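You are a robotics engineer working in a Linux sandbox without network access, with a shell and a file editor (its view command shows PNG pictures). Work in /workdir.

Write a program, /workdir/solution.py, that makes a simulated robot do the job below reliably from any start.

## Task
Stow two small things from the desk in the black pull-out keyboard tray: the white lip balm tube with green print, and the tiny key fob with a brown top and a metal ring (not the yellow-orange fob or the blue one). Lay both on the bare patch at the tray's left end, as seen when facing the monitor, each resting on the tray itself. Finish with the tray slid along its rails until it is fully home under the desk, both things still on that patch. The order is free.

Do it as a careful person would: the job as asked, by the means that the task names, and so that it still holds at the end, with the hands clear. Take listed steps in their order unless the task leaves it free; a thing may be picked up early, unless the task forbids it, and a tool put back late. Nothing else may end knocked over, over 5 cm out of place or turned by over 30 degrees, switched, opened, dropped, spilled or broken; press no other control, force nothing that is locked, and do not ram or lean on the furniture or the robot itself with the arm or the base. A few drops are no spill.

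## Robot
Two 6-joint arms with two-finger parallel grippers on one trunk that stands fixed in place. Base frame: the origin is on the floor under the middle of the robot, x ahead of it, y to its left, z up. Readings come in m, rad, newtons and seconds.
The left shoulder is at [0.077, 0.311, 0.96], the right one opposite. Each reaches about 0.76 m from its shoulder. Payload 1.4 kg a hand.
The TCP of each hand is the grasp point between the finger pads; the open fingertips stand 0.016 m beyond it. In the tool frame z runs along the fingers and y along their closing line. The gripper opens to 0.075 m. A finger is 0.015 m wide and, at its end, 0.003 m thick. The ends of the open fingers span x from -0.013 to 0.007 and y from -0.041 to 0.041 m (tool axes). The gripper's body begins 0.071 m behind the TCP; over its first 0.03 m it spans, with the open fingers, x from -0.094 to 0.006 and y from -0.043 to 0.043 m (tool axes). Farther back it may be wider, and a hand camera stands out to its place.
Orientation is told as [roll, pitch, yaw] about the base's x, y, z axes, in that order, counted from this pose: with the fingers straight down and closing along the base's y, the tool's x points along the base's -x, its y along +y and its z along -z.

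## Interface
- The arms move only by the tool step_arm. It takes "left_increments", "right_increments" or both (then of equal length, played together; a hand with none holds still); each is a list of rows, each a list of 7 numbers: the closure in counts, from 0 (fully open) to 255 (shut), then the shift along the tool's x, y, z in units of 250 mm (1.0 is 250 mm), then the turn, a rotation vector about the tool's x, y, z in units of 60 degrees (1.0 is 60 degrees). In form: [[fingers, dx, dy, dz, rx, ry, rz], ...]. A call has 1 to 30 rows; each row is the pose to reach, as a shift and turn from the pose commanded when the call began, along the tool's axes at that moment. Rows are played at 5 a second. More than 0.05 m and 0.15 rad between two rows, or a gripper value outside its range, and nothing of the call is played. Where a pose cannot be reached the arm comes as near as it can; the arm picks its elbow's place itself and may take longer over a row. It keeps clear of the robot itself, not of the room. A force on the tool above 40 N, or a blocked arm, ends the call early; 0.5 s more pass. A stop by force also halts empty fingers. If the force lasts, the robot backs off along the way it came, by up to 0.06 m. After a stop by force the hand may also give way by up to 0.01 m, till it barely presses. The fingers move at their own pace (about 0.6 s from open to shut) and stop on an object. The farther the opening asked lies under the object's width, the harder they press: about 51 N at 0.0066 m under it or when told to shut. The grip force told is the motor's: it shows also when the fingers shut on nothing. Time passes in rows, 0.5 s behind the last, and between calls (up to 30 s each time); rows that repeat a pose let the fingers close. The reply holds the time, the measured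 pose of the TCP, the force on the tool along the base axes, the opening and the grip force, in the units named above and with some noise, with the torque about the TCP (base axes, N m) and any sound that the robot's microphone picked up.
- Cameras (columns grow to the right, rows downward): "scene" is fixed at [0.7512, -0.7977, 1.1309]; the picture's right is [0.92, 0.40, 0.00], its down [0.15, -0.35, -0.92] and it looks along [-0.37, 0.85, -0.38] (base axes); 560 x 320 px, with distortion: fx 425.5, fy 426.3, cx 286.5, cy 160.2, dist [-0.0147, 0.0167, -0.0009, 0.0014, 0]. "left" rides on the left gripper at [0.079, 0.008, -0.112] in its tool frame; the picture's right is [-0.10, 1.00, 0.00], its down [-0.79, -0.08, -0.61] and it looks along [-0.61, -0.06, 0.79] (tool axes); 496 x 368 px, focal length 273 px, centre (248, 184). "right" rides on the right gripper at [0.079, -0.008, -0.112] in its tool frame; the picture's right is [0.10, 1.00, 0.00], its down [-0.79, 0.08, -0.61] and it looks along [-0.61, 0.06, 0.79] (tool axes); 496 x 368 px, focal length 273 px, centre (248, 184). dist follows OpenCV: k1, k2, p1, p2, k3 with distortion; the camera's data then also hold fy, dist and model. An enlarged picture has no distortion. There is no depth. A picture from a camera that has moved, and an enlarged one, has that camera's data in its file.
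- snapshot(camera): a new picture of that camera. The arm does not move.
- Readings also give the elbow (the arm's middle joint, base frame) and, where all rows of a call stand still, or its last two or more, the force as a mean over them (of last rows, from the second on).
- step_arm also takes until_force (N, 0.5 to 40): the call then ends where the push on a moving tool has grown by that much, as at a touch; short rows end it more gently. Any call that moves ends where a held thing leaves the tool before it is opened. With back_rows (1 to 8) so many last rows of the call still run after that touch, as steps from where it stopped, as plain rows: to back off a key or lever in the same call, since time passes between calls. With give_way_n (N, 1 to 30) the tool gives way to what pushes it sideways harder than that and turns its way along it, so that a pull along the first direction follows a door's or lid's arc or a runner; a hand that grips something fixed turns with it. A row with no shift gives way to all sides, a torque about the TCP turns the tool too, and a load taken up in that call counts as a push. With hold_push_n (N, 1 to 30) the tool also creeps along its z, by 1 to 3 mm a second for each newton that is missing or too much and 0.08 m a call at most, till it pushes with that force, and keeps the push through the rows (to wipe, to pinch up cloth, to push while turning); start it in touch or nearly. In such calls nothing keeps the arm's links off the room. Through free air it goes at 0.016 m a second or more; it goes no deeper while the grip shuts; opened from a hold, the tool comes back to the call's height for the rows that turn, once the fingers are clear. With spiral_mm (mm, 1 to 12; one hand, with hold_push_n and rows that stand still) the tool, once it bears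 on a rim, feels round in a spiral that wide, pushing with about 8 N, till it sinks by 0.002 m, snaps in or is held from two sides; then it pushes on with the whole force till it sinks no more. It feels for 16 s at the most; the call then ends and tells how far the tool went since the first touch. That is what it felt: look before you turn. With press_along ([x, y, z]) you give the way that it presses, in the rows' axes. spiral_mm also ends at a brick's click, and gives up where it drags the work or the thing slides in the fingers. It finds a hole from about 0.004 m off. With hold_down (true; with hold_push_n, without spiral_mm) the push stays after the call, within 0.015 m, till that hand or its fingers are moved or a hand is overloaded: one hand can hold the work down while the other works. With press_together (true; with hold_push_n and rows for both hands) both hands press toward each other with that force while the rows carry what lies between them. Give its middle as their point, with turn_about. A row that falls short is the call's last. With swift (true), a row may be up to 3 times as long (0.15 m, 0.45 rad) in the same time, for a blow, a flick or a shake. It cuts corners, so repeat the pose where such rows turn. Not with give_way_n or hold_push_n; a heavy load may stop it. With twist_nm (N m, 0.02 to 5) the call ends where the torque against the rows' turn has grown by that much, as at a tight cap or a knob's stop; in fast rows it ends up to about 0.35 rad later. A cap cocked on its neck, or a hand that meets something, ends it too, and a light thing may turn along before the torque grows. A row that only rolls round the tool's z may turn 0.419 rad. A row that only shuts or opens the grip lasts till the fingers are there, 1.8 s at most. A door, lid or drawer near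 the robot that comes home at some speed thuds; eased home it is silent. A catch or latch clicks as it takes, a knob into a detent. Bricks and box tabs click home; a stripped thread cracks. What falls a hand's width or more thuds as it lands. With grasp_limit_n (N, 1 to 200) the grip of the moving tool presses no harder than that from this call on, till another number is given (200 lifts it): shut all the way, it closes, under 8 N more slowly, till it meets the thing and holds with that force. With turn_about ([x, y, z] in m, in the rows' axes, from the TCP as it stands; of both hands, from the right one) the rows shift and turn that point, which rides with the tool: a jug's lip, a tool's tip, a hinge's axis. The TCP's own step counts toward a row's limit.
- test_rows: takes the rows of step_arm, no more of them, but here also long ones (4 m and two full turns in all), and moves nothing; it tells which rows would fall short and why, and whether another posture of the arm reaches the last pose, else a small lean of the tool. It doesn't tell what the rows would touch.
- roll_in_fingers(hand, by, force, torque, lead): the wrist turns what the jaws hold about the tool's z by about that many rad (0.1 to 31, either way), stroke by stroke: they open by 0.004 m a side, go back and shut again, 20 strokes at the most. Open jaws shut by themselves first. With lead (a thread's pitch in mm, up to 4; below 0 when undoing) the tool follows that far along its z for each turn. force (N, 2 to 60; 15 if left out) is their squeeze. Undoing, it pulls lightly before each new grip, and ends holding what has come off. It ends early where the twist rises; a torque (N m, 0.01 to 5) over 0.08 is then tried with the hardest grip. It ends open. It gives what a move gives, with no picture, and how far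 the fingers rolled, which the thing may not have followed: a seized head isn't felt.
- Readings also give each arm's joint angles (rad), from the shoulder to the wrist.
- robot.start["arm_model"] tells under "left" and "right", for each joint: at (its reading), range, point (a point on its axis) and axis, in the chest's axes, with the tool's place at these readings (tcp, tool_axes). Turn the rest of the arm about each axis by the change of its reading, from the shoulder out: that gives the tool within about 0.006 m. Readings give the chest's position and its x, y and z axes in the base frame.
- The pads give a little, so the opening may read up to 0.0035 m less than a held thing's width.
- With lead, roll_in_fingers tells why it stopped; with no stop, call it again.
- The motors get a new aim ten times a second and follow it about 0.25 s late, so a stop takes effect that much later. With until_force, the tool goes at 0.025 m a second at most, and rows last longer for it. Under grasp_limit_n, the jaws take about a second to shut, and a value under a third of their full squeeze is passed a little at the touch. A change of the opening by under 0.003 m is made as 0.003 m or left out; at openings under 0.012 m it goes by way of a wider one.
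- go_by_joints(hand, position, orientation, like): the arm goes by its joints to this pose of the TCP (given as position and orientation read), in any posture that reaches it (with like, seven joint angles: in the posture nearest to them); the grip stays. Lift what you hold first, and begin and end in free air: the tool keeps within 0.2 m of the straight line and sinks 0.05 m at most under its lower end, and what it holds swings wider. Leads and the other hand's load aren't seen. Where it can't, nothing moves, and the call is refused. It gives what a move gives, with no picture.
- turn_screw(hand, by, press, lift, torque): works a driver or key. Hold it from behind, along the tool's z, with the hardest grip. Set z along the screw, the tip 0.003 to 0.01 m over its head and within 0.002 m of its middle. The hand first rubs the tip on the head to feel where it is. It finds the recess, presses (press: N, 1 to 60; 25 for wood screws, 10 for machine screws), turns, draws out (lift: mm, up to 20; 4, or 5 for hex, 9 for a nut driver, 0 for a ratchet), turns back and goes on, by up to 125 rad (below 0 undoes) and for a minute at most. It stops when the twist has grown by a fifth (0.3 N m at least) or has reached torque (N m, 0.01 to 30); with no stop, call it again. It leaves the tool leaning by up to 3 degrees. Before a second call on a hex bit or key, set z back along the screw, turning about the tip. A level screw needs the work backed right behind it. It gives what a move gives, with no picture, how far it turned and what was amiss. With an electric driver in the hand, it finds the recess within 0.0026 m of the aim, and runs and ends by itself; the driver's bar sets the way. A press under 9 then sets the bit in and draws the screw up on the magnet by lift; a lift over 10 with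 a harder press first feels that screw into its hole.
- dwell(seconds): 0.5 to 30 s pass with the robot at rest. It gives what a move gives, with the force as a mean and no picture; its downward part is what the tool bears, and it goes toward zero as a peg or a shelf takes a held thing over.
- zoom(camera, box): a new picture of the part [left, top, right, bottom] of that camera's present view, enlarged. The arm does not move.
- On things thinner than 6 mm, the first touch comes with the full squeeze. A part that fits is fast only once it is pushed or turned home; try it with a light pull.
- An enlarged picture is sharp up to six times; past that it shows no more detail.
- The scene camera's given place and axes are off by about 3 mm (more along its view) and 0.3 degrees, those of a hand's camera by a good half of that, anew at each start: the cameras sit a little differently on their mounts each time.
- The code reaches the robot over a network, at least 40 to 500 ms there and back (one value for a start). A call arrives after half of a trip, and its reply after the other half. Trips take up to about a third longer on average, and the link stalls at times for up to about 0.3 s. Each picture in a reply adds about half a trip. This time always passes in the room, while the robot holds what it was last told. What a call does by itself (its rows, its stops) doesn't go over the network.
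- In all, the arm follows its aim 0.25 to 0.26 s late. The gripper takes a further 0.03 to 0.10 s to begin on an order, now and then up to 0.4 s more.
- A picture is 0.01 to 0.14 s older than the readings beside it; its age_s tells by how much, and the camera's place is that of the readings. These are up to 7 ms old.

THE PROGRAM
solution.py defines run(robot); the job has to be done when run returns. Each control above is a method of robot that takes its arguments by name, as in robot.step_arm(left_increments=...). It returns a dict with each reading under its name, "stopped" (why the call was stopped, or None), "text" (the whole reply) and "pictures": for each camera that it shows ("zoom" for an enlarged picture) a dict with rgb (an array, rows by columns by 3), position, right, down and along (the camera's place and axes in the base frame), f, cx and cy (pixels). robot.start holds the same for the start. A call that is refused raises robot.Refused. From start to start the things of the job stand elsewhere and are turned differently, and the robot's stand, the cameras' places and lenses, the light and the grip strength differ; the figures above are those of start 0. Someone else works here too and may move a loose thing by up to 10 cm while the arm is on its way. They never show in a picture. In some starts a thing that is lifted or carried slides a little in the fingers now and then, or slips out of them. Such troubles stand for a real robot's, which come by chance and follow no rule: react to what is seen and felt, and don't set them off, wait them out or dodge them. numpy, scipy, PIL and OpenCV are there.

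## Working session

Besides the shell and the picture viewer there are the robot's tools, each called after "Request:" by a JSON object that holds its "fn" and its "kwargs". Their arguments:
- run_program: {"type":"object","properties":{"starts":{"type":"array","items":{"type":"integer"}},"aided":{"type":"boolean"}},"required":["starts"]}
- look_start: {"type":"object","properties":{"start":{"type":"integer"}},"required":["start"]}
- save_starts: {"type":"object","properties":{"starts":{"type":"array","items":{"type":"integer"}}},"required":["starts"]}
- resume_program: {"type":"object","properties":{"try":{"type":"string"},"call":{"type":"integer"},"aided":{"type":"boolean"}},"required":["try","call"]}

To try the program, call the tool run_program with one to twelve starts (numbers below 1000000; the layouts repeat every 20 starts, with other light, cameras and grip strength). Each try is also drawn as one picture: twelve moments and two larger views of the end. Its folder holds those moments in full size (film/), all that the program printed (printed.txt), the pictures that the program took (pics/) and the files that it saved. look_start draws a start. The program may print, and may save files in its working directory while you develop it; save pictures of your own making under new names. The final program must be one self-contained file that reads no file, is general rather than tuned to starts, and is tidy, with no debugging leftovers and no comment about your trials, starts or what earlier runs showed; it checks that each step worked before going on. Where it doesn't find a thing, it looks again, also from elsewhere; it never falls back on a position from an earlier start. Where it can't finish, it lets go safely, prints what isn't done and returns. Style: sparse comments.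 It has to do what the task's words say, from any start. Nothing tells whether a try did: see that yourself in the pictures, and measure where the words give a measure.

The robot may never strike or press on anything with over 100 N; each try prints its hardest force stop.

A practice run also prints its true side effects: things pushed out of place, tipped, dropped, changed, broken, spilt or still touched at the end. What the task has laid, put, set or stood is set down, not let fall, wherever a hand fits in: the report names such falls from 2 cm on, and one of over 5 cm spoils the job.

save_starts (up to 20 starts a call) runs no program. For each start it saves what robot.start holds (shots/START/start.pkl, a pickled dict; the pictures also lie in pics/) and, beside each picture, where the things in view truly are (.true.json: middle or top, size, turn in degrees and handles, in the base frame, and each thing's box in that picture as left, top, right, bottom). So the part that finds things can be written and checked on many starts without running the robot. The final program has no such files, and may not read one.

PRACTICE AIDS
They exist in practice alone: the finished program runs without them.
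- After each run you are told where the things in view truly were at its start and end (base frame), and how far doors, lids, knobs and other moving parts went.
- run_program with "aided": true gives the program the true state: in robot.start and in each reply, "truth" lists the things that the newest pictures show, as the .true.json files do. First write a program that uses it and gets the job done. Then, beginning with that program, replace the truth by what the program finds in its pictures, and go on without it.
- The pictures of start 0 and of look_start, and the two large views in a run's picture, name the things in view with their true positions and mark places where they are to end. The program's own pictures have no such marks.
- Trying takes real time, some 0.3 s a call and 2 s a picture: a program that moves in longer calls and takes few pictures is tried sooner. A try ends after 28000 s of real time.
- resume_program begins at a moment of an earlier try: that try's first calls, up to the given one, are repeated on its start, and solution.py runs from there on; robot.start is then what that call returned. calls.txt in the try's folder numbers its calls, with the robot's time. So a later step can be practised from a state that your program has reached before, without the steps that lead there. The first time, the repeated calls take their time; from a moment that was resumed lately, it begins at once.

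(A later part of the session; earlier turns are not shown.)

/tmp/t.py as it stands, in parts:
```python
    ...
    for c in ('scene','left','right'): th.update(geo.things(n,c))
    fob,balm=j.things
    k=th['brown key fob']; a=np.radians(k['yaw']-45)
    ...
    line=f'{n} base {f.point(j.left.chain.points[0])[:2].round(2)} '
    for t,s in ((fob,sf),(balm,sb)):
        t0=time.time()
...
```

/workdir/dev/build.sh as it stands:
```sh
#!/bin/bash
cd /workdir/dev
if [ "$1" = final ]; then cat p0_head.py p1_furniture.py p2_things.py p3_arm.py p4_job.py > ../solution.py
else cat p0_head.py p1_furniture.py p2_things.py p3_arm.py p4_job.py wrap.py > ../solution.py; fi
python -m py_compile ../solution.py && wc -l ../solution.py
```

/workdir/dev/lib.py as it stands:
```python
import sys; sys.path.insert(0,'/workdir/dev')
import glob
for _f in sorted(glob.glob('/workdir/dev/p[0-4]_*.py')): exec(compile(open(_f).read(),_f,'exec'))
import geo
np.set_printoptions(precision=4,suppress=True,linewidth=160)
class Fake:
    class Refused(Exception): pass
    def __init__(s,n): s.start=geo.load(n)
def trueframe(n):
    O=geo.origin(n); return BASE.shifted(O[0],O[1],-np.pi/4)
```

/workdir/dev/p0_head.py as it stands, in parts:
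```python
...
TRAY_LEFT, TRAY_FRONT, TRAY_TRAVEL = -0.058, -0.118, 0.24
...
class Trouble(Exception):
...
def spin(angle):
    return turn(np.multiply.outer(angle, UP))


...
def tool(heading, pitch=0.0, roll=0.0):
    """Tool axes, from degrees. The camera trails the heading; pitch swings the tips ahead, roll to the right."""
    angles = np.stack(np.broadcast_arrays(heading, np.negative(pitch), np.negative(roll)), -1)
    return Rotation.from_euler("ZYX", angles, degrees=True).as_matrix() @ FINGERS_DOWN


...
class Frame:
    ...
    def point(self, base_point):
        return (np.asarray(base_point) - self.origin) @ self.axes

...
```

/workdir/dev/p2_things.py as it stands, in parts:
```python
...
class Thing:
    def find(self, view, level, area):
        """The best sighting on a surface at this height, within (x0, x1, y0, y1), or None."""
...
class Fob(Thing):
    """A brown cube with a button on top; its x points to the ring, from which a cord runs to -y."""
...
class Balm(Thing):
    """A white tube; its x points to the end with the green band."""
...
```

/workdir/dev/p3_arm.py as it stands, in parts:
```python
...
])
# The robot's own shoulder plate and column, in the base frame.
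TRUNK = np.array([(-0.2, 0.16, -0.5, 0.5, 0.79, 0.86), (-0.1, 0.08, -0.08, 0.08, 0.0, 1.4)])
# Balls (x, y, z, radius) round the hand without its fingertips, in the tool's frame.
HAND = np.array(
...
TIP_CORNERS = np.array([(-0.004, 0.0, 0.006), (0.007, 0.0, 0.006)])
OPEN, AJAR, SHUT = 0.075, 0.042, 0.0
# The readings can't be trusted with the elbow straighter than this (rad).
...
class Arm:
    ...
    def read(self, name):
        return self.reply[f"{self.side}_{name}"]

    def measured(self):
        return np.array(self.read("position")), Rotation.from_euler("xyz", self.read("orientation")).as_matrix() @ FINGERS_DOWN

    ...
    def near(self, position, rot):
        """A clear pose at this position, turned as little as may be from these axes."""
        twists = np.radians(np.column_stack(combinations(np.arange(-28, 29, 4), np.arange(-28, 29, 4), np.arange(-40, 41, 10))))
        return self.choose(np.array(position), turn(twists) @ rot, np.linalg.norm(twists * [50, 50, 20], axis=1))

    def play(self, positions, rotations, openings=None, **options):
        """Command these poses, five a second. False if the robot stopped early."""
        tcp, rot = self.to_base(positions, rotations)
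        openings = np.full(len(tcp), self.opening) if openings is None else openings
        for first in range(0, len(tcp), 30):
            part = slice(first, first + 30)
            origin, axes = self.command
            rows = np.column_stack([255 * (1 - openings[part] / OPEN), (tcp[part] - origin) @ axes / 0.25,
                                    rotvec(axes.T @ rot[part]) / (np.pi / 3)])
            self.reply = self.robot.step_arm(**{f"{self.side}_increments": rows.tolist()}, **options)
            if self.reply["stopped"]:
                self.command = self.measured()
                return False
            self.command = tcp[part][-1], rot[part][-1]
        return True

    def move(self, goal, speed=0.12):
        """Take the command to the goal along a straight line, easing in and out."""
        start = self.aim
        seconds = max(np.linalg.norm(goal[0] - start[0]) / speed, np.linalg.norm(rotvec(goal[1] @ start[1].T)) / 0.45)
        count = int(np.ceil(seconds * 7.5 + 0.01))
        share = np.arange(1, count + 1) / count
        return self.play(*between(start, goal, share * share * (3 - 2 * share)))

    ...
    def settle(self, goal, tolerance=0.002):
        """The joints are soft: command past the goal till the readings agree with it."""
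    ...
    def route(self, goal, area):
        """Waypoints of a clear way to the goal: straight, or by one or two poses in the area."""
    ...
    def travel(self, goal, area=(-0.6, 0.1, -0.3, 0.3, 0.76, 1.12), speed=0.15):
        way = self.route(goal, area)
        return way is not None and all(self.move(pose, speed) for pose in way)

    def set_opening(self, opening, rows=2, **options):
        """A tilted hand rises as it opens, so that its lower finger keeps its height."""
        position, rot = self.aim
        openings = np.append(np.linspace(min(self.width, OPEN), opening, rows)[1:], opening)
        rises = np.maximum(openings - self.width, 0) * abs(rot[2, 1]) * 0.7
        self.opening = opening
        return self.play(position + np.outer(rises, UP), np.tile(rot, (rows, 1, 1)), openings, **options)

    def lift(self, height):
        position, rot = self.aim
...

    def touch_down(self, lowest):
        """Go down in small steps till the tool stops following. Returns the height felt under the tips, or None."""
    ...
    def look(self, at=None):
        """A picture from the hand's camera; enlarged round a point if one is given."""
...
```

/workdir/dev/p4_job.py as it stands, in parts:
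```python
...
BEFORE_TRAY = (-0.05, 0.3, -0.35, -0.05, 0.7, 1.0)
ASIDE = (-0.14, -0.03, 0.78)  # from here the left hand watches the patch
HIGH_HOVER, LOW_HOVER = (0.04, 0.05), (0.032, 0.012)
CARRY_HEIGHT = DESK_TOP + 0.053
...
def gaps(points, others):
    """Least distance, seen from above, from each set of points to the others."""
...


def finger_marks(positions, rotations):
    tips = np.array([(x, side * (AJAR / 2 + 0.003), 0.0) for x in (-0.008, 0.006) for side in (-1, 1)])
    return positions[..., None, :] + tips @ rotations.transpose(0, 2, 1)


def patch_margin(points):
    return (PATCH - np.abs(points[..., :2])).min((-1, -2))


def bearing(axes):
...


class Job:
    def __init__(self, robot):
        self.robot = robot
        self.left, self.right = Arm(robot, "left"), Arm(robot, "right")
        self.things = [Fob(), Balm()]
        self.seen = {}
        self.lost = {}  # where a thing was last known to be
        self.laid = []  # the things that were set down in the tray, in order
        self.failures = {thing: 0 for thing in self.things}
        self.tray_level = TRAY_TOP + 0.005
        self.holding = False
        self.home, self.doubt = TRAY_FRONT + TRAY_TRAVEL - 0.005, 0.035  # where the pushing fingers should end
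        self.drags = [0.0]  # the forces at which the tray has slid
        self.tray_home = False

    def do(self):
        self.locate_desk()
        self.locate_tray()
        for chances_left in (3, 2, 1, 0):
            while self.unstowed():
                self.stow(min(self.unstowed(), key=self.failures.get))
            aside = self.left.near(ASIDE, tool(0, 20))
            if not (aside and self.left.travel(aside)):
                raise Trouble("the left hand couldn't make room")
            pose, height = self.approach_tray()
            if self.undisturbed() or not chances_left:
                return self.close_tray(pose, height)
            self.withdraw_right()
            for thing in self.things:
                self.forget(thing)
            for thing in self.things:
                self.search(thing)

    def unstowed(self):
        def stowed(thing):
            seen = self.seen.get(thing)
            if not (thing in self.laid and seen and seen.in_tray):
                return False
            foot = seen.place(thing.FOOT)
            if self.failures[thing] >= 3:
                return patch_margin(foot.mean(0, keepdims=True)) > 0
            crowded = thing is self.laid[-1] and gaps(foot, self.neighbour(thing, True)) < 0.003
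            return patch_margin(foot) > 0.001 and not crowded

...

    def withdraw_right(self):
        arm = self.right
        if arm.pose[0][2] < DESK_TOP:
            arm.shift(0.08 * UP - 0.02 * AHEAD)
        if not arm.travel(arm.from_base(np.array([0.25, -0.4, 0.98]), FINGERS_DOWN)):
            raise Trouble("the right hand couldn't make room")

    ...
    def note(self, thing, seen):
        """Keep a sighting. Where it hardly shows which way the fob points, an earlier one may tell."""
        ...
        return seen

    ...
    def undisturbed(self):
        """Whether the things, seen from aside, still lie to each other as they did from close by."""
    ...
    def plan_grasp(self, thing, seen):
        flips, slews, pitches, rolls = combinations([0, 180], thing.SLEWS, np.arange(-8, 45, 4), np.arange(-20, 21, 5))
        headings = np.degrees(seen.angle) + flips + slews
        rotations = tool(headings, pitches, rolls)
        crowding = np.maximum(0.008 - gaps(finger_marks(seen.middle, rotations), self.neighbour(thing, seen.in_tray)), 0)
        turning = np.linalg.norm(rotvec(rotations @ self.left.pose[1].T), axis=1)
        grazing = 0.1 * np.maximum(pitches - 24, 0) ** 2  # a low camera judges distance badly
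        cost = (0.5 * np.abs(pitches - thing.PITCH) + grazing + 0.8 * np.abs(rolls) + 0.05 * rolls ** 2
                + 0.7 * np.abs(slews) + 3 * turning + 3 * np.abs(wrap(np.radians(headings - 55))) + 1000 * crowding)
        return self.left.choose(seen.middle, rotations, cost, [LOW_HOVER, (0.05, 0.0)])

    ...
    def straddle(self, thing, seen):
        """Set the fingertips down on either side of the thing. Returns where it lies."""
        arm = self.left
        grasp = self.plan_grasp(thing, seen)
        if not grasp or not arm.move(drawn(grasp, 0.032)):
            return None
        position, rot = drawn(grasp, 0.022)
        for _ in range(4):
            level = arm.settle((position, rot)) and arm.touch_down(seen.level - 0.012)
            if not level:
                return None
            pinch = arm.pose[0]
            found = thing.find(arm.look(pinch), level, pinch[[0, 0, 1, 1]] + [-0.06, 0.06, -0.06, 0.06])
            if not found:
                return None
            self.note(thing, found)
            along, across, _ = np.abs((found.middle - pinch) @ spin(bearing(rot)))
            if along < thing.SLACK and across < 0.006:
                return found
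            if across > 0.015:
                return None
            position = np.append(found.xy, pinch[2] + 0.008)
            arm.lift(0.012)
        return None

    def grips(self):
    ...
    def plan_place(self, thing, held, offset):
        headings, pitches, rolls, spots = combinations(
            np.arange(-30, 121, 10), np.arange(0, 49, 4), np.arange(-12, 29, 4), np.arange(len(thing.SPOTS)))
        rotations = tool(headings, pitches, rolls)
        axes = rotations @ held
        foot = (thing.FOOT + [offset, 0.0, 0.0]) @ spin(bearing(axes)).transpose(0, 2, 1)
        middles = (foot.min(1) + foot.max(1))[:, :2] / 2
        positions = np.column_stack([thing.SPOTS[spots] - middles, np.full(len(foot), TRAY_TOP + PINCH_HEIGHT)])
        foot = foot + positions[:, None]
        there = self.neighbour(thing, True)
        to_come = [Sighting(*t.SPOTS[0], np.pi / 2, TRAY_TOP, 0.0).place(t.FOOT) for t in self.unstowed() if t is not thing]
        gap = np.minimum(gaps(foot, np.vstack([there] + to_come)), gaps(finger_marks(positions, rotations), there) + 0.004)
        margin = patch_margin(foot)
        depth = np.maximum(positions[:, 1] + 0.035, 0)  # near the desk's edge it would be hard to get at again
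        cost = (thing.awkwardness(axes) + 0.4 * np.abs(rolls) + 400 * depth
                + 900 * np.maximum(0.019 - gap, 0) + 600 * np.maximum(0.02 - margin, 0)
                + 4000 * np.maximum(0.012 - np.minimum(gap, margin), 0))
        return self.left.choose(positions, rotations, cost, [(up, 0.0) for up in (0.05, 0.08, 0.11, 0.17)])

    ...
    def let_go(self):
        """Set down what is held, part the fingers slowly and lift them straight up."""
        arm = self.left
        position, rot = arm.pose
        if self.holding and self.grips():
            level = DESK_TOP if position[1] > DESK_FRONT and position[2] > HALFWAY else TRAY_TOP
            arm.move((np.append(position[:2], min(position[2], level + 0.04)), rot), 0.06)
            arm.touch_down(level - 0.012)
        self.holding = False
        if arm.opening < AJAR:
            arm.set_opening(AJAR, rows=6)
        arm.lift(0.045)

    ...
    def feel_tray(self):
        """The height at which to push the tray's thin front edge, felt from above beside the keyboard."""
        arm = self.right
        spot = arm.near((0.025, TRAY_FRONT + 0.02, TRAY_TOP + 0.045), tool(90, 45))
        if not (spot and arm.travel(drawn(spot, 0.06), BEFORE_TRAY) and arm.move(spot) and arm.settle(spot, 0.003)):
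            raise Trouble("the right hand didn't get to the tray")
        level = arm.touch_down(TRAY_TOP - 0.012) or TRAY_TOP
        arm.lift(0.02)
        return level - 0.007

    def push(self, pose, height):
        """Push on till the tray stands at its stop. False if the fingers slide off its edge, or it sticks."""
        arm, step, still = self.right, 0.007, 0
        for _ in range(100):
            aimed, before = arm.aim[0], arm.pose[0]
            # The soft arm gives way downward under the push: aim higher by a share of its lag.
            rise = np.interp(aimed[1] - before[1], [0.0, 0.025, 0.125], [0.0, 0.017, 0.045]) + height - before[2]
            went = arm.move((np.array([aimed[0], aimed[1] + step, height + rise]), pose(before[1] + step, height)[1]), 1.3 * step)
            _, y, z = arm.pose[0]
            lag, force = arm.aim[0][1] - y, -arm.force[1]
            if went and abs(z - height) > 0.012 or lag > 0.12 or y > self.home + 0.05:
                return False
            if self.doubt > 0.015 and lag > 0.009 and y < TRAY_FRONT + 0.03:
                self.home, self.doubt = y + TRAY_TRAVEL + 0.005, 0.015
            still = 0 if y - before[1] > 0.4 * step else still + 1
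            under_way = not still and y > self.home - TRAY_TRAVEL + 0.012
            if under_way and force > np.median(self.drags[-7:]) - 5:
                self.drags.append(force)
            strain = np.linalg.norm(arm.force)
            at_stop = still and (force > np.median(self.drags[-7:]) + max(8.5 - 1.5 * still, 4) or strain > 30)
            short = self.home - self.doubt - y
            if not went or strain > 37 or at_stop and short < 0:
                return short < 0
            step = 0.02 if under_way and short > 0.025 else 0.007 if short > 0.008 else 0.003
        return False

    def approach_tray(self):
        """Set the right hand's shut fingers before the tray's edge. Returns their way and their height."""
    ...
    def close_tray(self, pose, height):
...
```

```bash
cd /workdir/dev; cat > sub.py <<'E'
def sub(f, pairs):
    f='/workdir/dev/'+f
    p=open(f).read()
    for a,b in pairs:
        assert p.count(a)==1,(f,a,p.count(a))
        p=p.replace(a,b)
    open(f,'w').write(p)
E
python - <<'E'
from sub import sub
sub('p3_arm.py',[
('''# The robot's own shoulder plate and column, in the base frame.
TRUNK = np.array([(-0.2, 0.16, -0.5, 0.5, 0.79, 0.86), (-0.1, 0.08, -0.08, 0.08, 0.0, 1.4)])
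''','''# The robot's own plate, column and shoulders, in the base frame.
TRUNK = np.array([(-0.2, 0.16, -0.5, 0.5, 0.79, 0.86), (-0.1, 0.08, -0.08, 0.08, 0.0, 1.4),
                  (0.0, 0.13, 0.25, 0.37, 0.86, 1.03), (0.0, 0.13, -0.37, -0.25, 0.86, 1.03)])
'''),
("OPEN, AJAR, SHUT = 0.075, 0.042, 0.0","OPEN, AJAR, PARTED, SHUT = 0.075, 0.042, 0.032, 0.0"),
('''        """Command these poses, five a second. False if the robot stopped early."""''','''        """Command these poses, five a second. False if the robot stopped early or fell short."""'''),
('''            origin, axes = self.command
            rows =''','''            origin, axes = self.command
            trailing = origin - self.measured()[0]
            rows ='''),
('''            if self.reply["stopped"]:
                self.command = self.measured()
                return False
''','''            if self.reply["stopped"] or "out of reach" in self.reply["text"]:
                position, axes = self.measured()
                self.command = position if self.reply["stopped"] else position + trailing, axes
                return False
'''),
('''        way = self.route(goal, area)
        return way is not None and all(self.move(pose, speed) for pose in way)
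''','''        """Go by a clear way. Where the arm gets in its own way, swing out from the shoulder and try again."""
        for _ in range(3):
            way = self.route(goal, area)
            if way is None:
                return False
            if all(self.move(pose, speed) for pose in way):
                return True
            position, rot = self.aim
            outward = (position - self.frame.point(self.chain.points[0])) * [1, 1, 0]
            wider = not self.reply["stopped"] and self.near(position + 0.05 * outward / np.linalg.norm(outward), rot)
            if not (wider and self.move(wider)):
                return False
        return False
'''),
])
sub('p4_job.py',[
('''ASIDE = (-0.14, -0.03, 0.78)  # from here the left hand watches the patch
''','''WATCH, REST = (-0.13, -0.03, 0.8), (-0.27, 0.02, 0.88)
'''),
('''def finger_marks(positions, rotations):
    tips = np.array([(x, side * (AJAR / 2 + 0.003), 0.0) for x in (-0.008, 0.006) for side in (-1, 1)])
''','''def finger_marks(positions, rotations, opening):
    tips = np.array([(x, side * (opening / 2 + 0.004), 0.0) for x in (-0.008, 0.006) for side in (-1, 1)])
'''),
("finger_marks(seen.middle, rotations)","finger_marks(seen.middle, rotations, AJAR)"),
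("gaps(finger_marks(positions, rotations), there) + 0.004)","gaps(finger_marks(positions, rotations, PARTED), there) + 0.002)"),
("self.things = [Fob(), Balm()]","self.things = [Balm(), Fob()]"),
('''            aside = self.left.near(ASIDE, tool(0, 20))
            if not (aside and self.left.travel(aside)):
                raise Trouble("the left hand couldn't make room")
            pose, height = self.approach_tray()
            if self.undisturbed() or not chances_left:
                return self.close_tray(pose, height)
''','''            self.withdraw_left(WATCH, tool(0, 24))
            pose, height = self.approach_tray()
            if self.undisturbed() or not chances_left:
                self.withdraw_left(REST, tool(20, 15))
                return self.close_tray(pose, height)
'''),
("for chances_left in (3, 2, 1, 0):","for chances_left in (2, 1, 0):"),
("return patch_margin(foot) > 0.001 and not crowded","return patch_margin(foot) > -0.006 and not crowded  # about what a sighting may be off by"),
('''    def withdraw_right(self):
''','''    def withdraw_left(self, place, rot):
        pose = self.left.near(place, rot)
        if not (pose and self.left.travel(pose)):
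            raise Trouble("the left hand couldn't make room")

    def withdraw_right(self):
'''),
('''        for _ in range(4):
            level = arm.settle((position, rot)) and arm.touch_down(seen.level - 0.012)
            if not level:
                return None
            pinch = arm.pose[0]
            found = thing.find(arm.look(pinch), level, pinch[[0, 0, 1, 1]] + [-0.06, 0.06, -0.06, 0.06])
            if not found:
                return None
            self.note(thing, found)
            along, across, _ = np.abs((found.middle - pinch) @ spin(bearing(rot)))
            if along < thing.SLACK and across < 0.006:
                return found
            if across > 0.015:
                return None
            position = np.append(found.xy, pinch[2] + 0.008)
            arm.lift(0.012)
        return None
''','''        for slack in thing.SLACK + np.array([0.0, 0.0005, 0.002, 0.004]):
            level = arm.settle((position, rot)) and arm.touch_down(seen.level - 0.012)
            if not level:
                return None
            pinch = arm.pose[0]
            found = thing.find(arm.look(pinch), level, pinch[[0, 0, 1, 1]] + [-0.06, 0.06, -0.06, 0.06])
            if not found:  # too dark under the hand, or gone: the grip will tell
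                return seen
            seen = self.note(thing, found)
            along, across, _ = np.abs((seen.middle - pinch) @ spin(bearing(rot)))
            if along < slack and across < 0.006:
                return seen
            if across > 0.015:
                return None
            position = np.append(seen.xy, pinch[2] + 0.011)
            arm.lift(0.025)
        return None
'''),
('''        if arm.opening < AJAR:
            arm.set_opening(AJAR, rows=6)
''','''        if arm.opening < PARTED:
            arm.set_opening(PARTED, rows=6)
'''),
("        return level - 0.007\n","        return level - 0.005\n"),
('''        arm, step, still = self.right, 0.007, 0
''','''        arm, step, still, touching = self.right, 0.006, 0, False
'''),
('''            if went and abs(z - height) > 0.012 or lag > 0.12 or y > self.home + 0.05:
                return False
            if self.doubt > 0.015 and lag > 0.009 and y < TRAY_FRONT + 0.03:
                self.home, self.doubt = y + TRAY_TRAVEL + 0.005, 0.015
''','''            if went and abs(z - height) > 0.012 or lag > 0.11 or y > self.home + 0.05:
                return False
            if not touching and lag > 0.0075:
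                touching, height = True, z - 0.003  # bearing down a little, the fingers push lengthwise, like a strut
            if self.doubt > 0.015 and lag > 0.009 and y < TRAY_FRONT + 0.03:
                self.home, self.doubt = y + TRAY_TRAVEL + 0.005, 0.015
'''),
("step = 0.02 if under_way and short > 0.025 else 0.007 if short > 0.008 else 0.003","step = 0.02 if under_way and short > 0.025 else 0.006 if short > 0.008 else 0.003"),
])
E
sed -i 's/fob,balm=j.things/balm,fob=j.things/; s/for t,s in ((fob,sf),(balm,sb))/for t,s in ((balm,sb),(fob,sf))/' /tmp/t.py
./build.sh; cd ..; python /tmp/t.py 0 1 2 5 8 11 12 16 17 19| cut -d'|' -f1-3 | sed 's/ w1 / /g; s/g12\.[0-9]* //'
```

```text
1181 ../solution.py
0 base [-0.6  -0.01] | [-0.17  0.14](90,12,-0) c0.036 -> [-0.026 -0.04 ](90,12,20) b0.89 tilt20 yaw86 c0.025 m0.016 0.9s| [-0.36  0.15](12,20,-0) c0.035 -> [ 0.006 -0.03 ](-10,40,-0) b0.92 tilt20 yaw-10 c0.028 g0.016 m0.025 1.6s 
1 base [-0.55 -0.06] | [-0.17  0.14](90,12,-0) c0.036 -> [-0.026 -0.04 ](90,12,8) b0.94 tilt8 yaw88 c0.032 m0.017 0.8s| [-0.31  0.23](64,24,-5) c0.031 -> [ 0.014 -0.043](-20,32,-4) b1.08 tilt8 yaw160 c0.029 g0.018 m0.027 1.2s 
2 base [-0.5   0.04] | [-0.17  0.14](90,12,-0) c0.036 -> [-0.02  -0.033](90,12,-0) b0.96 tilt0 yaw90 c0.030 m0.024 0.7s| [-0.21  0.26](31,20,-0) c0.035 -> [ 0.009 -0.041](0,20,-0) b1.10 tilt0 yaw0 c0.032 g0.013 m0.017 1.5s 
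5 base [-0.6  -0.01] | [-0.17  0.14](90,12,-0) c0.036 -> [-0.026 -0.04 ](90,12,20) b0.89 tilt20 yaw86 c0.025 m0.016 0.8s| [-0.23  0.13](-36,20,0) c0.035 -> [ 0.014 -0.043](-20,44,-0) b0.90 tilt24 yaw160 c0.026 g0.016 m0.027 2.6s 
8 base [-0.55  0.04] | [-0.17  0.14](90,12,-0) c0.036 -> [-0.026 -0.04 ](90,12,12) b1.02 tilt12 yaw88 c0.029 m0.017 0.8s| [-0.24  0.1 ](110,20,-0) c0.035 -> [ 0.009 -0.041](0,28,-0) b0.92 tilt8 yaw-0 c0.032 g0.019 m0.017 1.2s 
11 base [-0.5  -0.06] | [-0.17  0.14](90,12,-0) c0.036 -> [-0.02  -0.033](90,12,-0) b1.05 tilt0 yaw90 c0.030 m0.024 0.8s| [-0.31  0.26](24,-8,-5) c0.030 -> [ 0.014 -0.055](-20,12,-12) b0.93 tilt21 yaw159 c0.019 g0.013 m0.024 1.6s 
12 base [-0.5   0.04] | [-0.17  0.14](90,12,-0) c0.036 -> [-0.02  -0.033](90,12,-0) b0.96 tilt0 yaw90 c0.030 m0.024 0.8s| [-0.3   0.28](2,-8,-0) c0.022 -> [ 0.014 -0.055](-20,16,-4) b0.88 tilt24 yaw159 c0.018 g0.012 m0.024 1.9s 
16 base [-0.55 -0.06] | [-0.17  0.14](90,12,-0) c0.036 -> [-0.026 -0.04 ](90,12,8) b0.94 tilt8 yaw88 c0.032 m0.017 0.8s| [-0.37  0.25](-18,-8,-10) c0.027 -> [ 0.015 -0.039](110,-0,16) b0.92 tilt27 yaw-66 c0.023 g0.017 m0.015 2.5s 
17 base [-0.6  -0.01] | [-0.17  0.14](90,12,-0) c0.036 -> [-0.026 -0.04 ](90,12,20) b0.89 tilt20 yaw86 c0.025 m0.016 0.7s| [-0.3   0.25](50,28,-5) c0.030 -> [ 0.01  -0.041](0,40,-0) b0.89 tilt13 yaw-2 c0.028 g0.020 m0.017 1.3s 
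19 base [-0.55  0.04] | [-0.17  0.14](90,12,-0) c0.036 -> [-0.026 -0.04 ](90,12,12) b1.03 tilt12 yaw88 c0.029 m0.017 0.8s| [-0.35  0.17](84,16,-5) c0.033 -> [ 0.014 -0.044](-30,28,-8) b0.95 tilt12 yaw151 c0.027 g0.018 m0.028 1.6s 
```

```bash
cd /workdir; ls; ls dev; wc -l dev/p*.py solution.py; ls runs | tail -30
```

```text
__pycache__
dev
pics
runs
shots
solution.py
start0
v
base.py
build.sh
carryerr.py
e1.py
e2.py
e3.py
e4.py
evalfind.py
geo.py
lib.py
mont.py
p0_head.py
p1_furniture.py
p2_things.py
p3_arm.py
p4_job.py
placeerr.py
pushstat.py
showbalm.py
showfob.py
sub.py
wrap.py
   102 dev/p0_head.py
    68 dev/p1_furniture.py
   190 dev/p2_things.py
   312 dev/p3_arm.py
   411 dev/p4_job.py
    16 dev/placeerr.py
    18 dev/pushstat.py
  1181 solution.py
  2298 total
006_start4
007_start0
007_start1
007_start11
007_start16
007_start19
007_start2
007_start3
007_start5
008_start16
009_start1
009_start11
009_start16
009_start19
009_start2
009_start5
010_start12
010_start17
010_start20
010_start21
010_start31
010_start36
011_start10
011_start13
011_start31
011_start36
011_start6
011_start7
011_start8
011_start9
```

```bash
cd /workdir/dev; cat p0_head.py p1_furniture.py
```

```text
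"""Stow the lip balm and the brown key fob in the keyboard tray, then slide the tray home.

All planning is done in the desk's frame, which is found in the pictures: x to the right as seen
facing the monitor, y toward the monitor, z up from the floor, the origin under the middle of the
bare patch of the pulled-out tray.
"""
from dataclasses import dataclass

import cv2
import numpy as np
from scipy.optimize import minimize
from scipy.spatial.transform import Rotation

# The furniture, in the desk's frame (m).
DESK_TOP, TRAY_TOP = 0.707, 0.568
HALFWAY = (DESK_TOP + TRAY_TOP) / 2
DESK_LEFT, DESK_FRONT = -0.43, 0.078
CLAMP_X, BOARD_LEFT = -0.081, 0.03
TRAY_LEFT, TRAY_FRONT, TRAY_TRAVEL = -0.058, -0.118, 0.24
KEYBOARD_LEFT = 0.06
PATCH = np.array([0.052, 0.09])

AHEAD, UP = np.array([0.0, 1.0, 0.0]), np.array([0.0, 0.0, 1.0])
FINGERS_DOWN = np.diag([-1.0, 1.0, -1.0])


class Trouble(Exception):
    pass


def turn(vector):
    return Rotation.from_rotvec(vector).as_matrix()


def spin(angle):
    return turn(np.multiply.outer(angle, UP))


def rotvec(matrix):
    return Rotation.from_matrix(matrix).as_rotvec()


def wrap(angle, period=2 * np.pi):
    return (angle + period / 2) % period - period / 2


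def tool(heading, pitch=0.0, roll=0.0):
    """Tool axes, from degrees. The camera trails the heading; pitch swings the tips ahead, roll to the right."""
    angles = np.stack(np.broadcast_arrays(heading, np.negative(pitch), np.negative(roll)), -1)
    return Rotation.from_euler("ZYX", angles, degrees=True).as_matrix() @ FINGERS_DOWN


def combinations(*values):
    return [a.ravel() for a in np.meshgrid(*values, indexing="ij")]


@dataclass
class Frame:
    origin: np.ndarray
    axes: np.ndarray

    def point(self, base_point):
        return (np.asarray(base_point) - self.origin) @ self.axes

    def shifted(self, x, y, angle=0.0):
        return Frame(self.origin + self.axes @ [x, y, 0.0], self.axes @ spin(angle))


BASE = Frame(np.zeros(3), np.eye(3))


class View:
    """A picture with its camera, in a given frame."""

    def __init__(self, picture, frame):
        self.rgb = picture["rgb"].astype(np.float32)
        self.position = frame.point(picture["position"])
        self.axes = frame.axes.T @ np.array([picture[k] for k in ("right", "down", "along")]).T
        self.focal = np.array([picture["f"], picture.get("fy", picture["f"])])
        self.centre = np.array([picture["cx"], picture["cy"]]) - 0.5
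        self.dist = picture.get("dist")

    def pixels(self, points):
        local = (points - self.position) @ self.axes
        x, y = (local[..., i] / np.maximum(local[..., 2], 1e-3) for i in (0, 1))
        if self.dist is not None:
            k1, k2, p1, p2, k3 = self.dist
            r = np.minimum(x * x + y * y, 2.0)
            gain = 1 + r * (k1 + r * (k2 + r * k3))
            x, y = (x * gain + 2 * p1 * x * y + p2 * (r + 2 * x * x),
                    y * gain + 2 * p2 * x * y + p1 * (r + 2 * y * y))
        return np.stack([x, y], -1) * self.focal + self.centre

    def on_level(self, pixel, z):
        ray = self.axes @ np.append((pixel - self.centre) / self.focal, 1.0)
        return self.position + ray * (z - self.position[2]) / min(ray[2], -1e-3)

    def sample(self, image, points, outside=0.0):
        at = np.clip(self.pixels(points), -1e4, 1e4).astype(np.float32)
        return cv2.remap(image, at[..., 0], at[..., 1], cv2.INTER_LINEAR, borderValue=(outside,) * 3)


# ---------------------------------------------------------------- finding the furniture

# Patterns: (x0, x1, y0, y1, weight) boxes that are high or low in a colour measure.
DESK_PATTERN = [
    (DESK_LEFT + 0.04, CLAMP_X - 0.025, DESK_FRONT, DESK_FRONT + 0.018, 1.0),
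    (DESK_LEFT + 0.04, CLAMP_X - 0.025, DESK_FRONT - 0.018, DESK_FRONT, -1.0),
    (CLAMP_X + 0.025, 0.2, DESK_FRONT, DESK_FRONT + 0.012, 0.5),
    (CLAMP_X + 0.025, 0.2, DESK_FRONT - 0.012, DESK_FRONT, -0.5),
    (CLAMP_X - 0.02, CLAMP_X + 0.02, DESK_FRONT + 0.004, DESK_FRONT + 0.05, -1.0),
    (CLAMP_X - 0.042, CLAMP_X - 0.022, DESK_FRONT + 0.004, DESK_FRONT + 0.05, 0.5),
    (CLAMP_X + 0.022, CLAMP_X + 0.042, DESK_FRONT + 0.004, DESK_FRONT + 0.05, 0.5),
]
CORNER_PATTERN = [
    (0.0, 0.012, 0.0, 0.08, 0.5), (-0.012, 0.0, 0.0, 0.08, -0.5),
    (0.0, 0.1, 0.0, 0.012, 0.5), (0.0, 0.1, -0.012, 0.0, -0.5),
]


def woodness(rgb):
    red, green, blue = np.moveaxis(rgb, -1, 0)
    warm = np.clip(((red - blue) / (red + 1) - 0.02) / 0.06, 0, 1)
    level = np.percentile(green[warm > 0.5], 85) if (warm > 0.5).any() else 255.0
    return (warm * np.clip((green / level - 0.35) / 0.45, 0, 1)).astype(np.float32)


def greyness(rgb):
    """High on the blue-black tray, low on the red-brown floor."""
    red, _, blue = np.moveaxis(cv2.GaussianBlur(rgb, (0, 0), 1.0), -1, 0)
    return np.clip(((blue - red) / (blue + red + 10) + 0.25) / 0.25, 0, 1).astype(np.float32)


def match(view, image, pattern, z, around, angles, reach, cell):
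    """Best score, shift and turn of a pattern that lies at height z."""
    boxes = np.round(np.array(pattern)[:, :4] / cell).astype(int)
    n = int(round(reach / cell))
    x0, y0 = boxes[:, 0].min(), boxes[:, 2].min()
    kernel = np.zeros((boxes[:, 3].max() - y0, boxes[:, 1].max() - x0), np.float32)
    for (a, b, c, d), box in zip(boxes, pattern):
        kernel[c - y0:d - y0, a - x0:b - x0] += box[4] / ((b - a) * (d - c))
    x, y = np.meshgrid(np.arange(kernel.shape[1] + 2 * n) + x0 - n, np.arange(kernel.shape[0] + 2 * n) + y0 - n)
    grid = np.stack([(x + 0.5) * cell, (y + 0.5) * cell, np.full(x.shape, z)], -1)
    best = (-np.inf, 0.0, 0.0, 0.0)
    for angle in angles:
        flat = view.sample(image, grid @ spin(angle).T + [*around, 0.0], 0.5)
        _, score, _, (i, j) = cv2.minMaxLoc(cv2.matchTemplate(flat, kernel, cv2.TM_CCORR))
        if score > best[0]:
            shift = spin(angle)[:2, :2] @ [(i - n) * cell, (j - n) * cell] + around
            best = (score, *shift, angle)
    return best


def find_desk(picture):
    """The desk's frame, from its front edge and the tray's clamp on it, or None."""
    view = View(picture, BASE)
    wood = woodness(view.rgb)
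    _, x, y, angle = match(view, wood, DESK_PATTERN, DESK_TOP, (0.45, 0.0), np.radians(np.arange(-170, -9, 2)), 0.36, 0.004)
    fine = angle + np.radians(np.arange(-3, 3.1, 0.25))
    score, x, y, angle = match(view, wood, DESK_PATTERN, DESK_TOP, (x, y), fine, 0.02, 0.001)
    return BASE.shifted(x, y, angle) if score > 1.1 else None


def find_tray(view):
    """How far the tray's front left corner lies from where it is expected, or None."""
    corner = (TRAY_LEFT + 0.003, TRAY_FRONT - 0.011)  # allowing for the edge's thickness and the hand's droop
    score, x, y, _ = match(view, greyness(view.rgb), CORNER_PATTERN, TRAY_TOP, corner, np.radians(np.arange(-10, 11)), 0.07, 0.001)
    return np.array([x, y]) - corner if score > 0.6 else None
```

```bash
cd /workdir/dev; cat p2_things.py
```

```text
# ---------------------------------------------------------------- finding the things

def ramp(value, zero, one):
    return np.clip((value - zero) / (one - zero), 0, 1).astype(np.float32)


def block(half, z0, z1):
    return np.array([(x, y, z) for x in (-half, half) for y in (-half, half) for z in (z0, z1)])


def circle(radius, count=16):
    angles = np.linspace(0, 2 * np.pi, count, endpoint=False)
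    return radius * np.cos(angles), radius * np.sin(angles)


@dataclass
class Sighting:
    x: float
    y: float
    angle: float
    level: float
    score: float
    sureness: float = 1.0

    @property
    def xy(self):
        return np.array([self.x, self.y])

    @property
    def middle(self):
        return np.array([self.x, self.y, self.level + PINCH_HEIGHT])

    @property
    def in_tray(self):
        return self.level < HALFWAY

    def place(self, points):
        return points @ spin(self.angle).T + [self.x, self.y, self.level]


class Crop:
    """The picture round a point, at a fixed scale, for fitting outlines."""
    CELL, SIZE = 0.0006, 240

    def __init__(self, view, point):
        self.view = view
        self.scale = ((point - view.position) @ view.axes[:, 2]) / (view.focal[0] * self.CELL)
        self.offset = self.SIZE / 2 - self.scale * view.pixels(point)
        warp = np.column_stack([self.scale * np.eye(2), self.offset])
        smooth = cv2.GaussianBlur(view.rgb, (0, 0), max(0.5, 0.5 / self.scale))
        self.rgb = cv2.warpAffine(smooth, warp, (self.SIZE, self.SIZE))

    def pixels(self, points):
        return self.view.pixels(points) * self.scale + self.offset

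    def outline(self, parts, seen):
        mask = np.zeros((self.SIZE, self.SIZE), np.uint8)
        for part in parts:
            hull = cv2.convexHull(np.round(self.pixels(seen.place(part)) * 16).astype(np.int32))
            cv2.fillConvexPoly(mask, hull, 255, cv2.LINE_AA, 4)
        return mask.astype(np.float32) / 255

    def fit(self, measure, parts, guesses):
        """The pose whose outline covers the measure best, scored by its contrast with the rim."""
        level, gain = guesses[0].level, measure - 0.5
        unit = np.array([0.002, 0.002, 0.12])

        def cost(pose):
            return -float((self.outline(parts, Sighting(*pose * unit, level, 0.0)) * gain).sum())

        starts = sorted((np.array([g.x, g.y, g.angle]) / unit for g in guesses), key=cost)[:3]
        best = min((minimize(cost, s, method="Nelder-Mead",
                             options={"initial_simplex": s + np.eye(4, 3), "xatol": 0.05, "fatol": 0.5})
                    for s in starts), key=lambda result: result.fun)
        seen = Sighting(*best.x * unit, level, 0.0)
        inside = self.outline(parts, seen)
        seen.score = (inside * measure).sum() / (inside.sum() + 1) - self.around(measure, parts, seen, 17)
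        return seen

    def around(self, measure, parts, seen, size):
        """The mean of a measure in a rim round the outline."""
        inside = self.outline(parts, seen)
        rim = cv2.dilate(inside, np.ones((size, size))) - cv2.dilate(inside, np.ones((5, 5)))
        return (rim * measure).sum() / (rim.sum() + 1)


class Thing:
    def find(self, view, level, area):
        """The best sighting on a surface at this height, within (x0, x1, y0, y1), or None."""
        wood = woodness(view.rgb) > 0.7
        on_desk = level > HALFWAY and wood.any()
        tint = np.median(view.rgb[wood, 2] / (view.rgb[wood, 0] + 1)) if on_desk else 0.8
        marks = self.mark(cv2.GaussianBlur(view.rgb, (0, 0), 0.7), tint) > 0.5
        _, _, stats, centres = cv2.connectedComponentsWithStats(marks.astype(np.uint8))
        seeds = []
        for count, centre in zip(stats[1:, cv2.CC_STAT_AREA], centres[1:]):
            point = view.on_level(centre, level + 0.008)
            size = count * (((point - view.position) @ view.axes[:, 2]) / view.focal[0]) ** 2
            inside = area[0] < point[0] < area[1] and area[2] < point[1] < area[3]
            if inside and self.MARK[0] < size < self.MARK[1] and np.linalg.norm((point - view.position)[:2]) < 0.32:
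                seeds.append((size, point))
        seeds.sort(key=lambda seed: -seed[0])
        found = [self.examine(Crop(view, point), point, level, tint) for _, point in seeds[:8]]
        best = max(found, key=lambda seen: seen.score, default=None)
        return best if best and best.score > self.LEAST_SCORE else None


class Fob(Thing):
    """A brown cube with a button on top; its x points to the ring, from which a cord runs to -y."""
    name = "key fob"
    MARK, LEAST_SCORE = (0.8e-4, 8e-4), 0.55
    PARTS = [block(0.0067, 0.0005, 0.0105), block(0.0036, 0.0105, 0.0165)]
    TAIL = np.array([(0.0115 + x, y, 0.002) for x, y in zip(*circle(0.0045, 8))]
                    + [(0.016 + 0.006 * s, -0.003 - 0.026 * s, 0.001) for s in np.linspace(0, 1, 12)])
    FOOT = np.vstack([block(0.008, 0.0, 0.0)[::2], TAIL[::2], [(0.026, -0.03, 0.0)]])
    PITCH, SLACK, SLEWS = 22, 0.0035, [-30, -15, 0, 15, 30]
    SPOTS = np.column_stack(combinations([0.018, 0.012, 0.0, -0.016], [-0.042, -0.052, -0.03, -0.015, 0.0, 0.02, 0.035]))

    @staticmethod
    def mark(rgb, tint):
        red, green, blue = np.moveaxis(rgb, -1, 0) + 1
        orange = ramp(blue / red / min(tint, 0.8), 0.68, 0.48)
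        return orange * ramp(green / red, 0.86, 0.78) * ramp(green / red, 0.26, 0.34) * ramp(red, 12, 22)

    @staticmethod
    def awkwardness(axes):
        tilt = np.degrees(np.arccos(np.clip(axes[:, 2, 2], -1, 1)))
        return 0.2 * tilt + 0.0011 * tilt ** 3

    def examine(self, crop, point, level, tint):
        guesses = [Sighting(*point[:2], angle, level, 0.0) for angle in np.radians(np.arange(0, 90, 15))]
        seen = crop.fit(self.mark(crop.rgb, tint), self.PARTS, guesses)
        red, green, blue = np.moveaxis(crop.rgb, -1, 0) + 1
        floor = (green < 0.72 * red) & (blue < 0.62 * red) & (red > 12)
        seen.score -= crop.around(floor, self.PARTS, seen, 41)
        shade = np.log(red + 20)
        thin = cv2.morphologyEx(shade, cv2.MORPH_TOPHAT if seen.in_tray else cv2.MORPH_BLACKHAT, np.ones((7, 7)))
        body = cv2.dilate(crop.outline(self.PARTS, seen), np.ones((7, 7)))
        thin = cv2.dilate(np.minimum(thin, 0.3) * (1 - body), np.ones((9, 9)))

        def tail(angle):
            at = crop.pixels(Sighting(seen.x, seen.y, angle, level, 0.0).place(self.TAIL))
            column, row = np.clip(np.round(at).astype(int), 0, crop.SIZE - 1).T
            return thin[row, column].mean()

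        angles = seen.angle + np.arange(4) * np.pi / 2
        tails = np.array([tail(angle) for angle in angles])
        sight = crop.view.position - point
        steep = ramp(sight[2] / np.linalg.norm(sight), 0.3, 0.5)
        seen.angle, seen.sureness = angles[tails.argmax()], steep * np.diff(np.sort(tails))[-1]
        return seen


class Balm(Thing):
    """A white tube; its x points to the end with the green band."""
    name = "lip balm"
    MARK, LEAST_SCORE = (1.2e-5, 4e-4), 0.62
    BAND = 0.023
    PARTS = [np.array([(x, y, 0.008 + z) for x in (-0.033, 0.033) for y, z in zip(*circle(0.008))])]
    FOOT = np.array([(x, y, 0.0) for x in np.linspace(-0.033, 0.033, 7) for y in (-0.008, 0.008)])
    PITCH, SLACK, SLEWS = 12, 0.007, [-15, 0, 15]
    SPOTS = np.column_stack(combinations([-0.026, -0.02, -0.008, 0.02], [-0.033, -0.04, -0.02]))

    @staticmethod
    def mark(rgb, tint):
        red, green, blue = np.moveaxis(rgb, -1, 0) + 8
        return ramp((green - red) / (green + red), 0.07, 0.15) * ramp(green / blue, 0.88, 0.96) * ramp(green, 45, 65)

    @staticmethod
    def awkwardness(axes):
        """It should lie level, and along the rails so that it doesn't roll when the tray slides."""
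        across, _, slope = np.degrees(np.arcsin(np.clip(np.abs(axes[:, :, 0]), 0, 1))).T
        return 1.5 * slope + 0.3 * across

    def examine(self, crop, point, level, tint):
        guesses = [Sighting(*(point - self.BAND * spin(angle)[:, 0])[:2], angle, level, 0.0)
                   for angle in np.radians(np.arange(0, 360, 8))]
        red, green, blue = np.moveaxis(crop.rgb, -1, 0) + 1
        if guesses[0].in_tray:
            dark = np.median(red[red > 2])
            white = ramp(red, dark + 0.25 * (np.percentile(red, 98) - dark), dark + 0.55 * (np.percentile(red, 98) - dark))
        else:
            lit = ramp(green / np.percentile(green, 90), 0.25, 0.33)
            cool = (blue - red) / (blue + red)
            close = (np.hypot(*np.indices(cool.shape) - crop.SIZE / 2) < 38) & (lit > 0.5) & (self.mark(crop.rgb, tint) < 0.1)
            wood, tube = np.percentile(cool[close], [25, 85]) if close.any() else (0.0, 1.0)
            white = lit * ramp((cool - wood) / max(tube - wood, 0.06), 0.4, 0.75)
        return crop.fit(np.maximum(white, self.mark(crop.rgb, tint)), self.PARTS, guesses)
```

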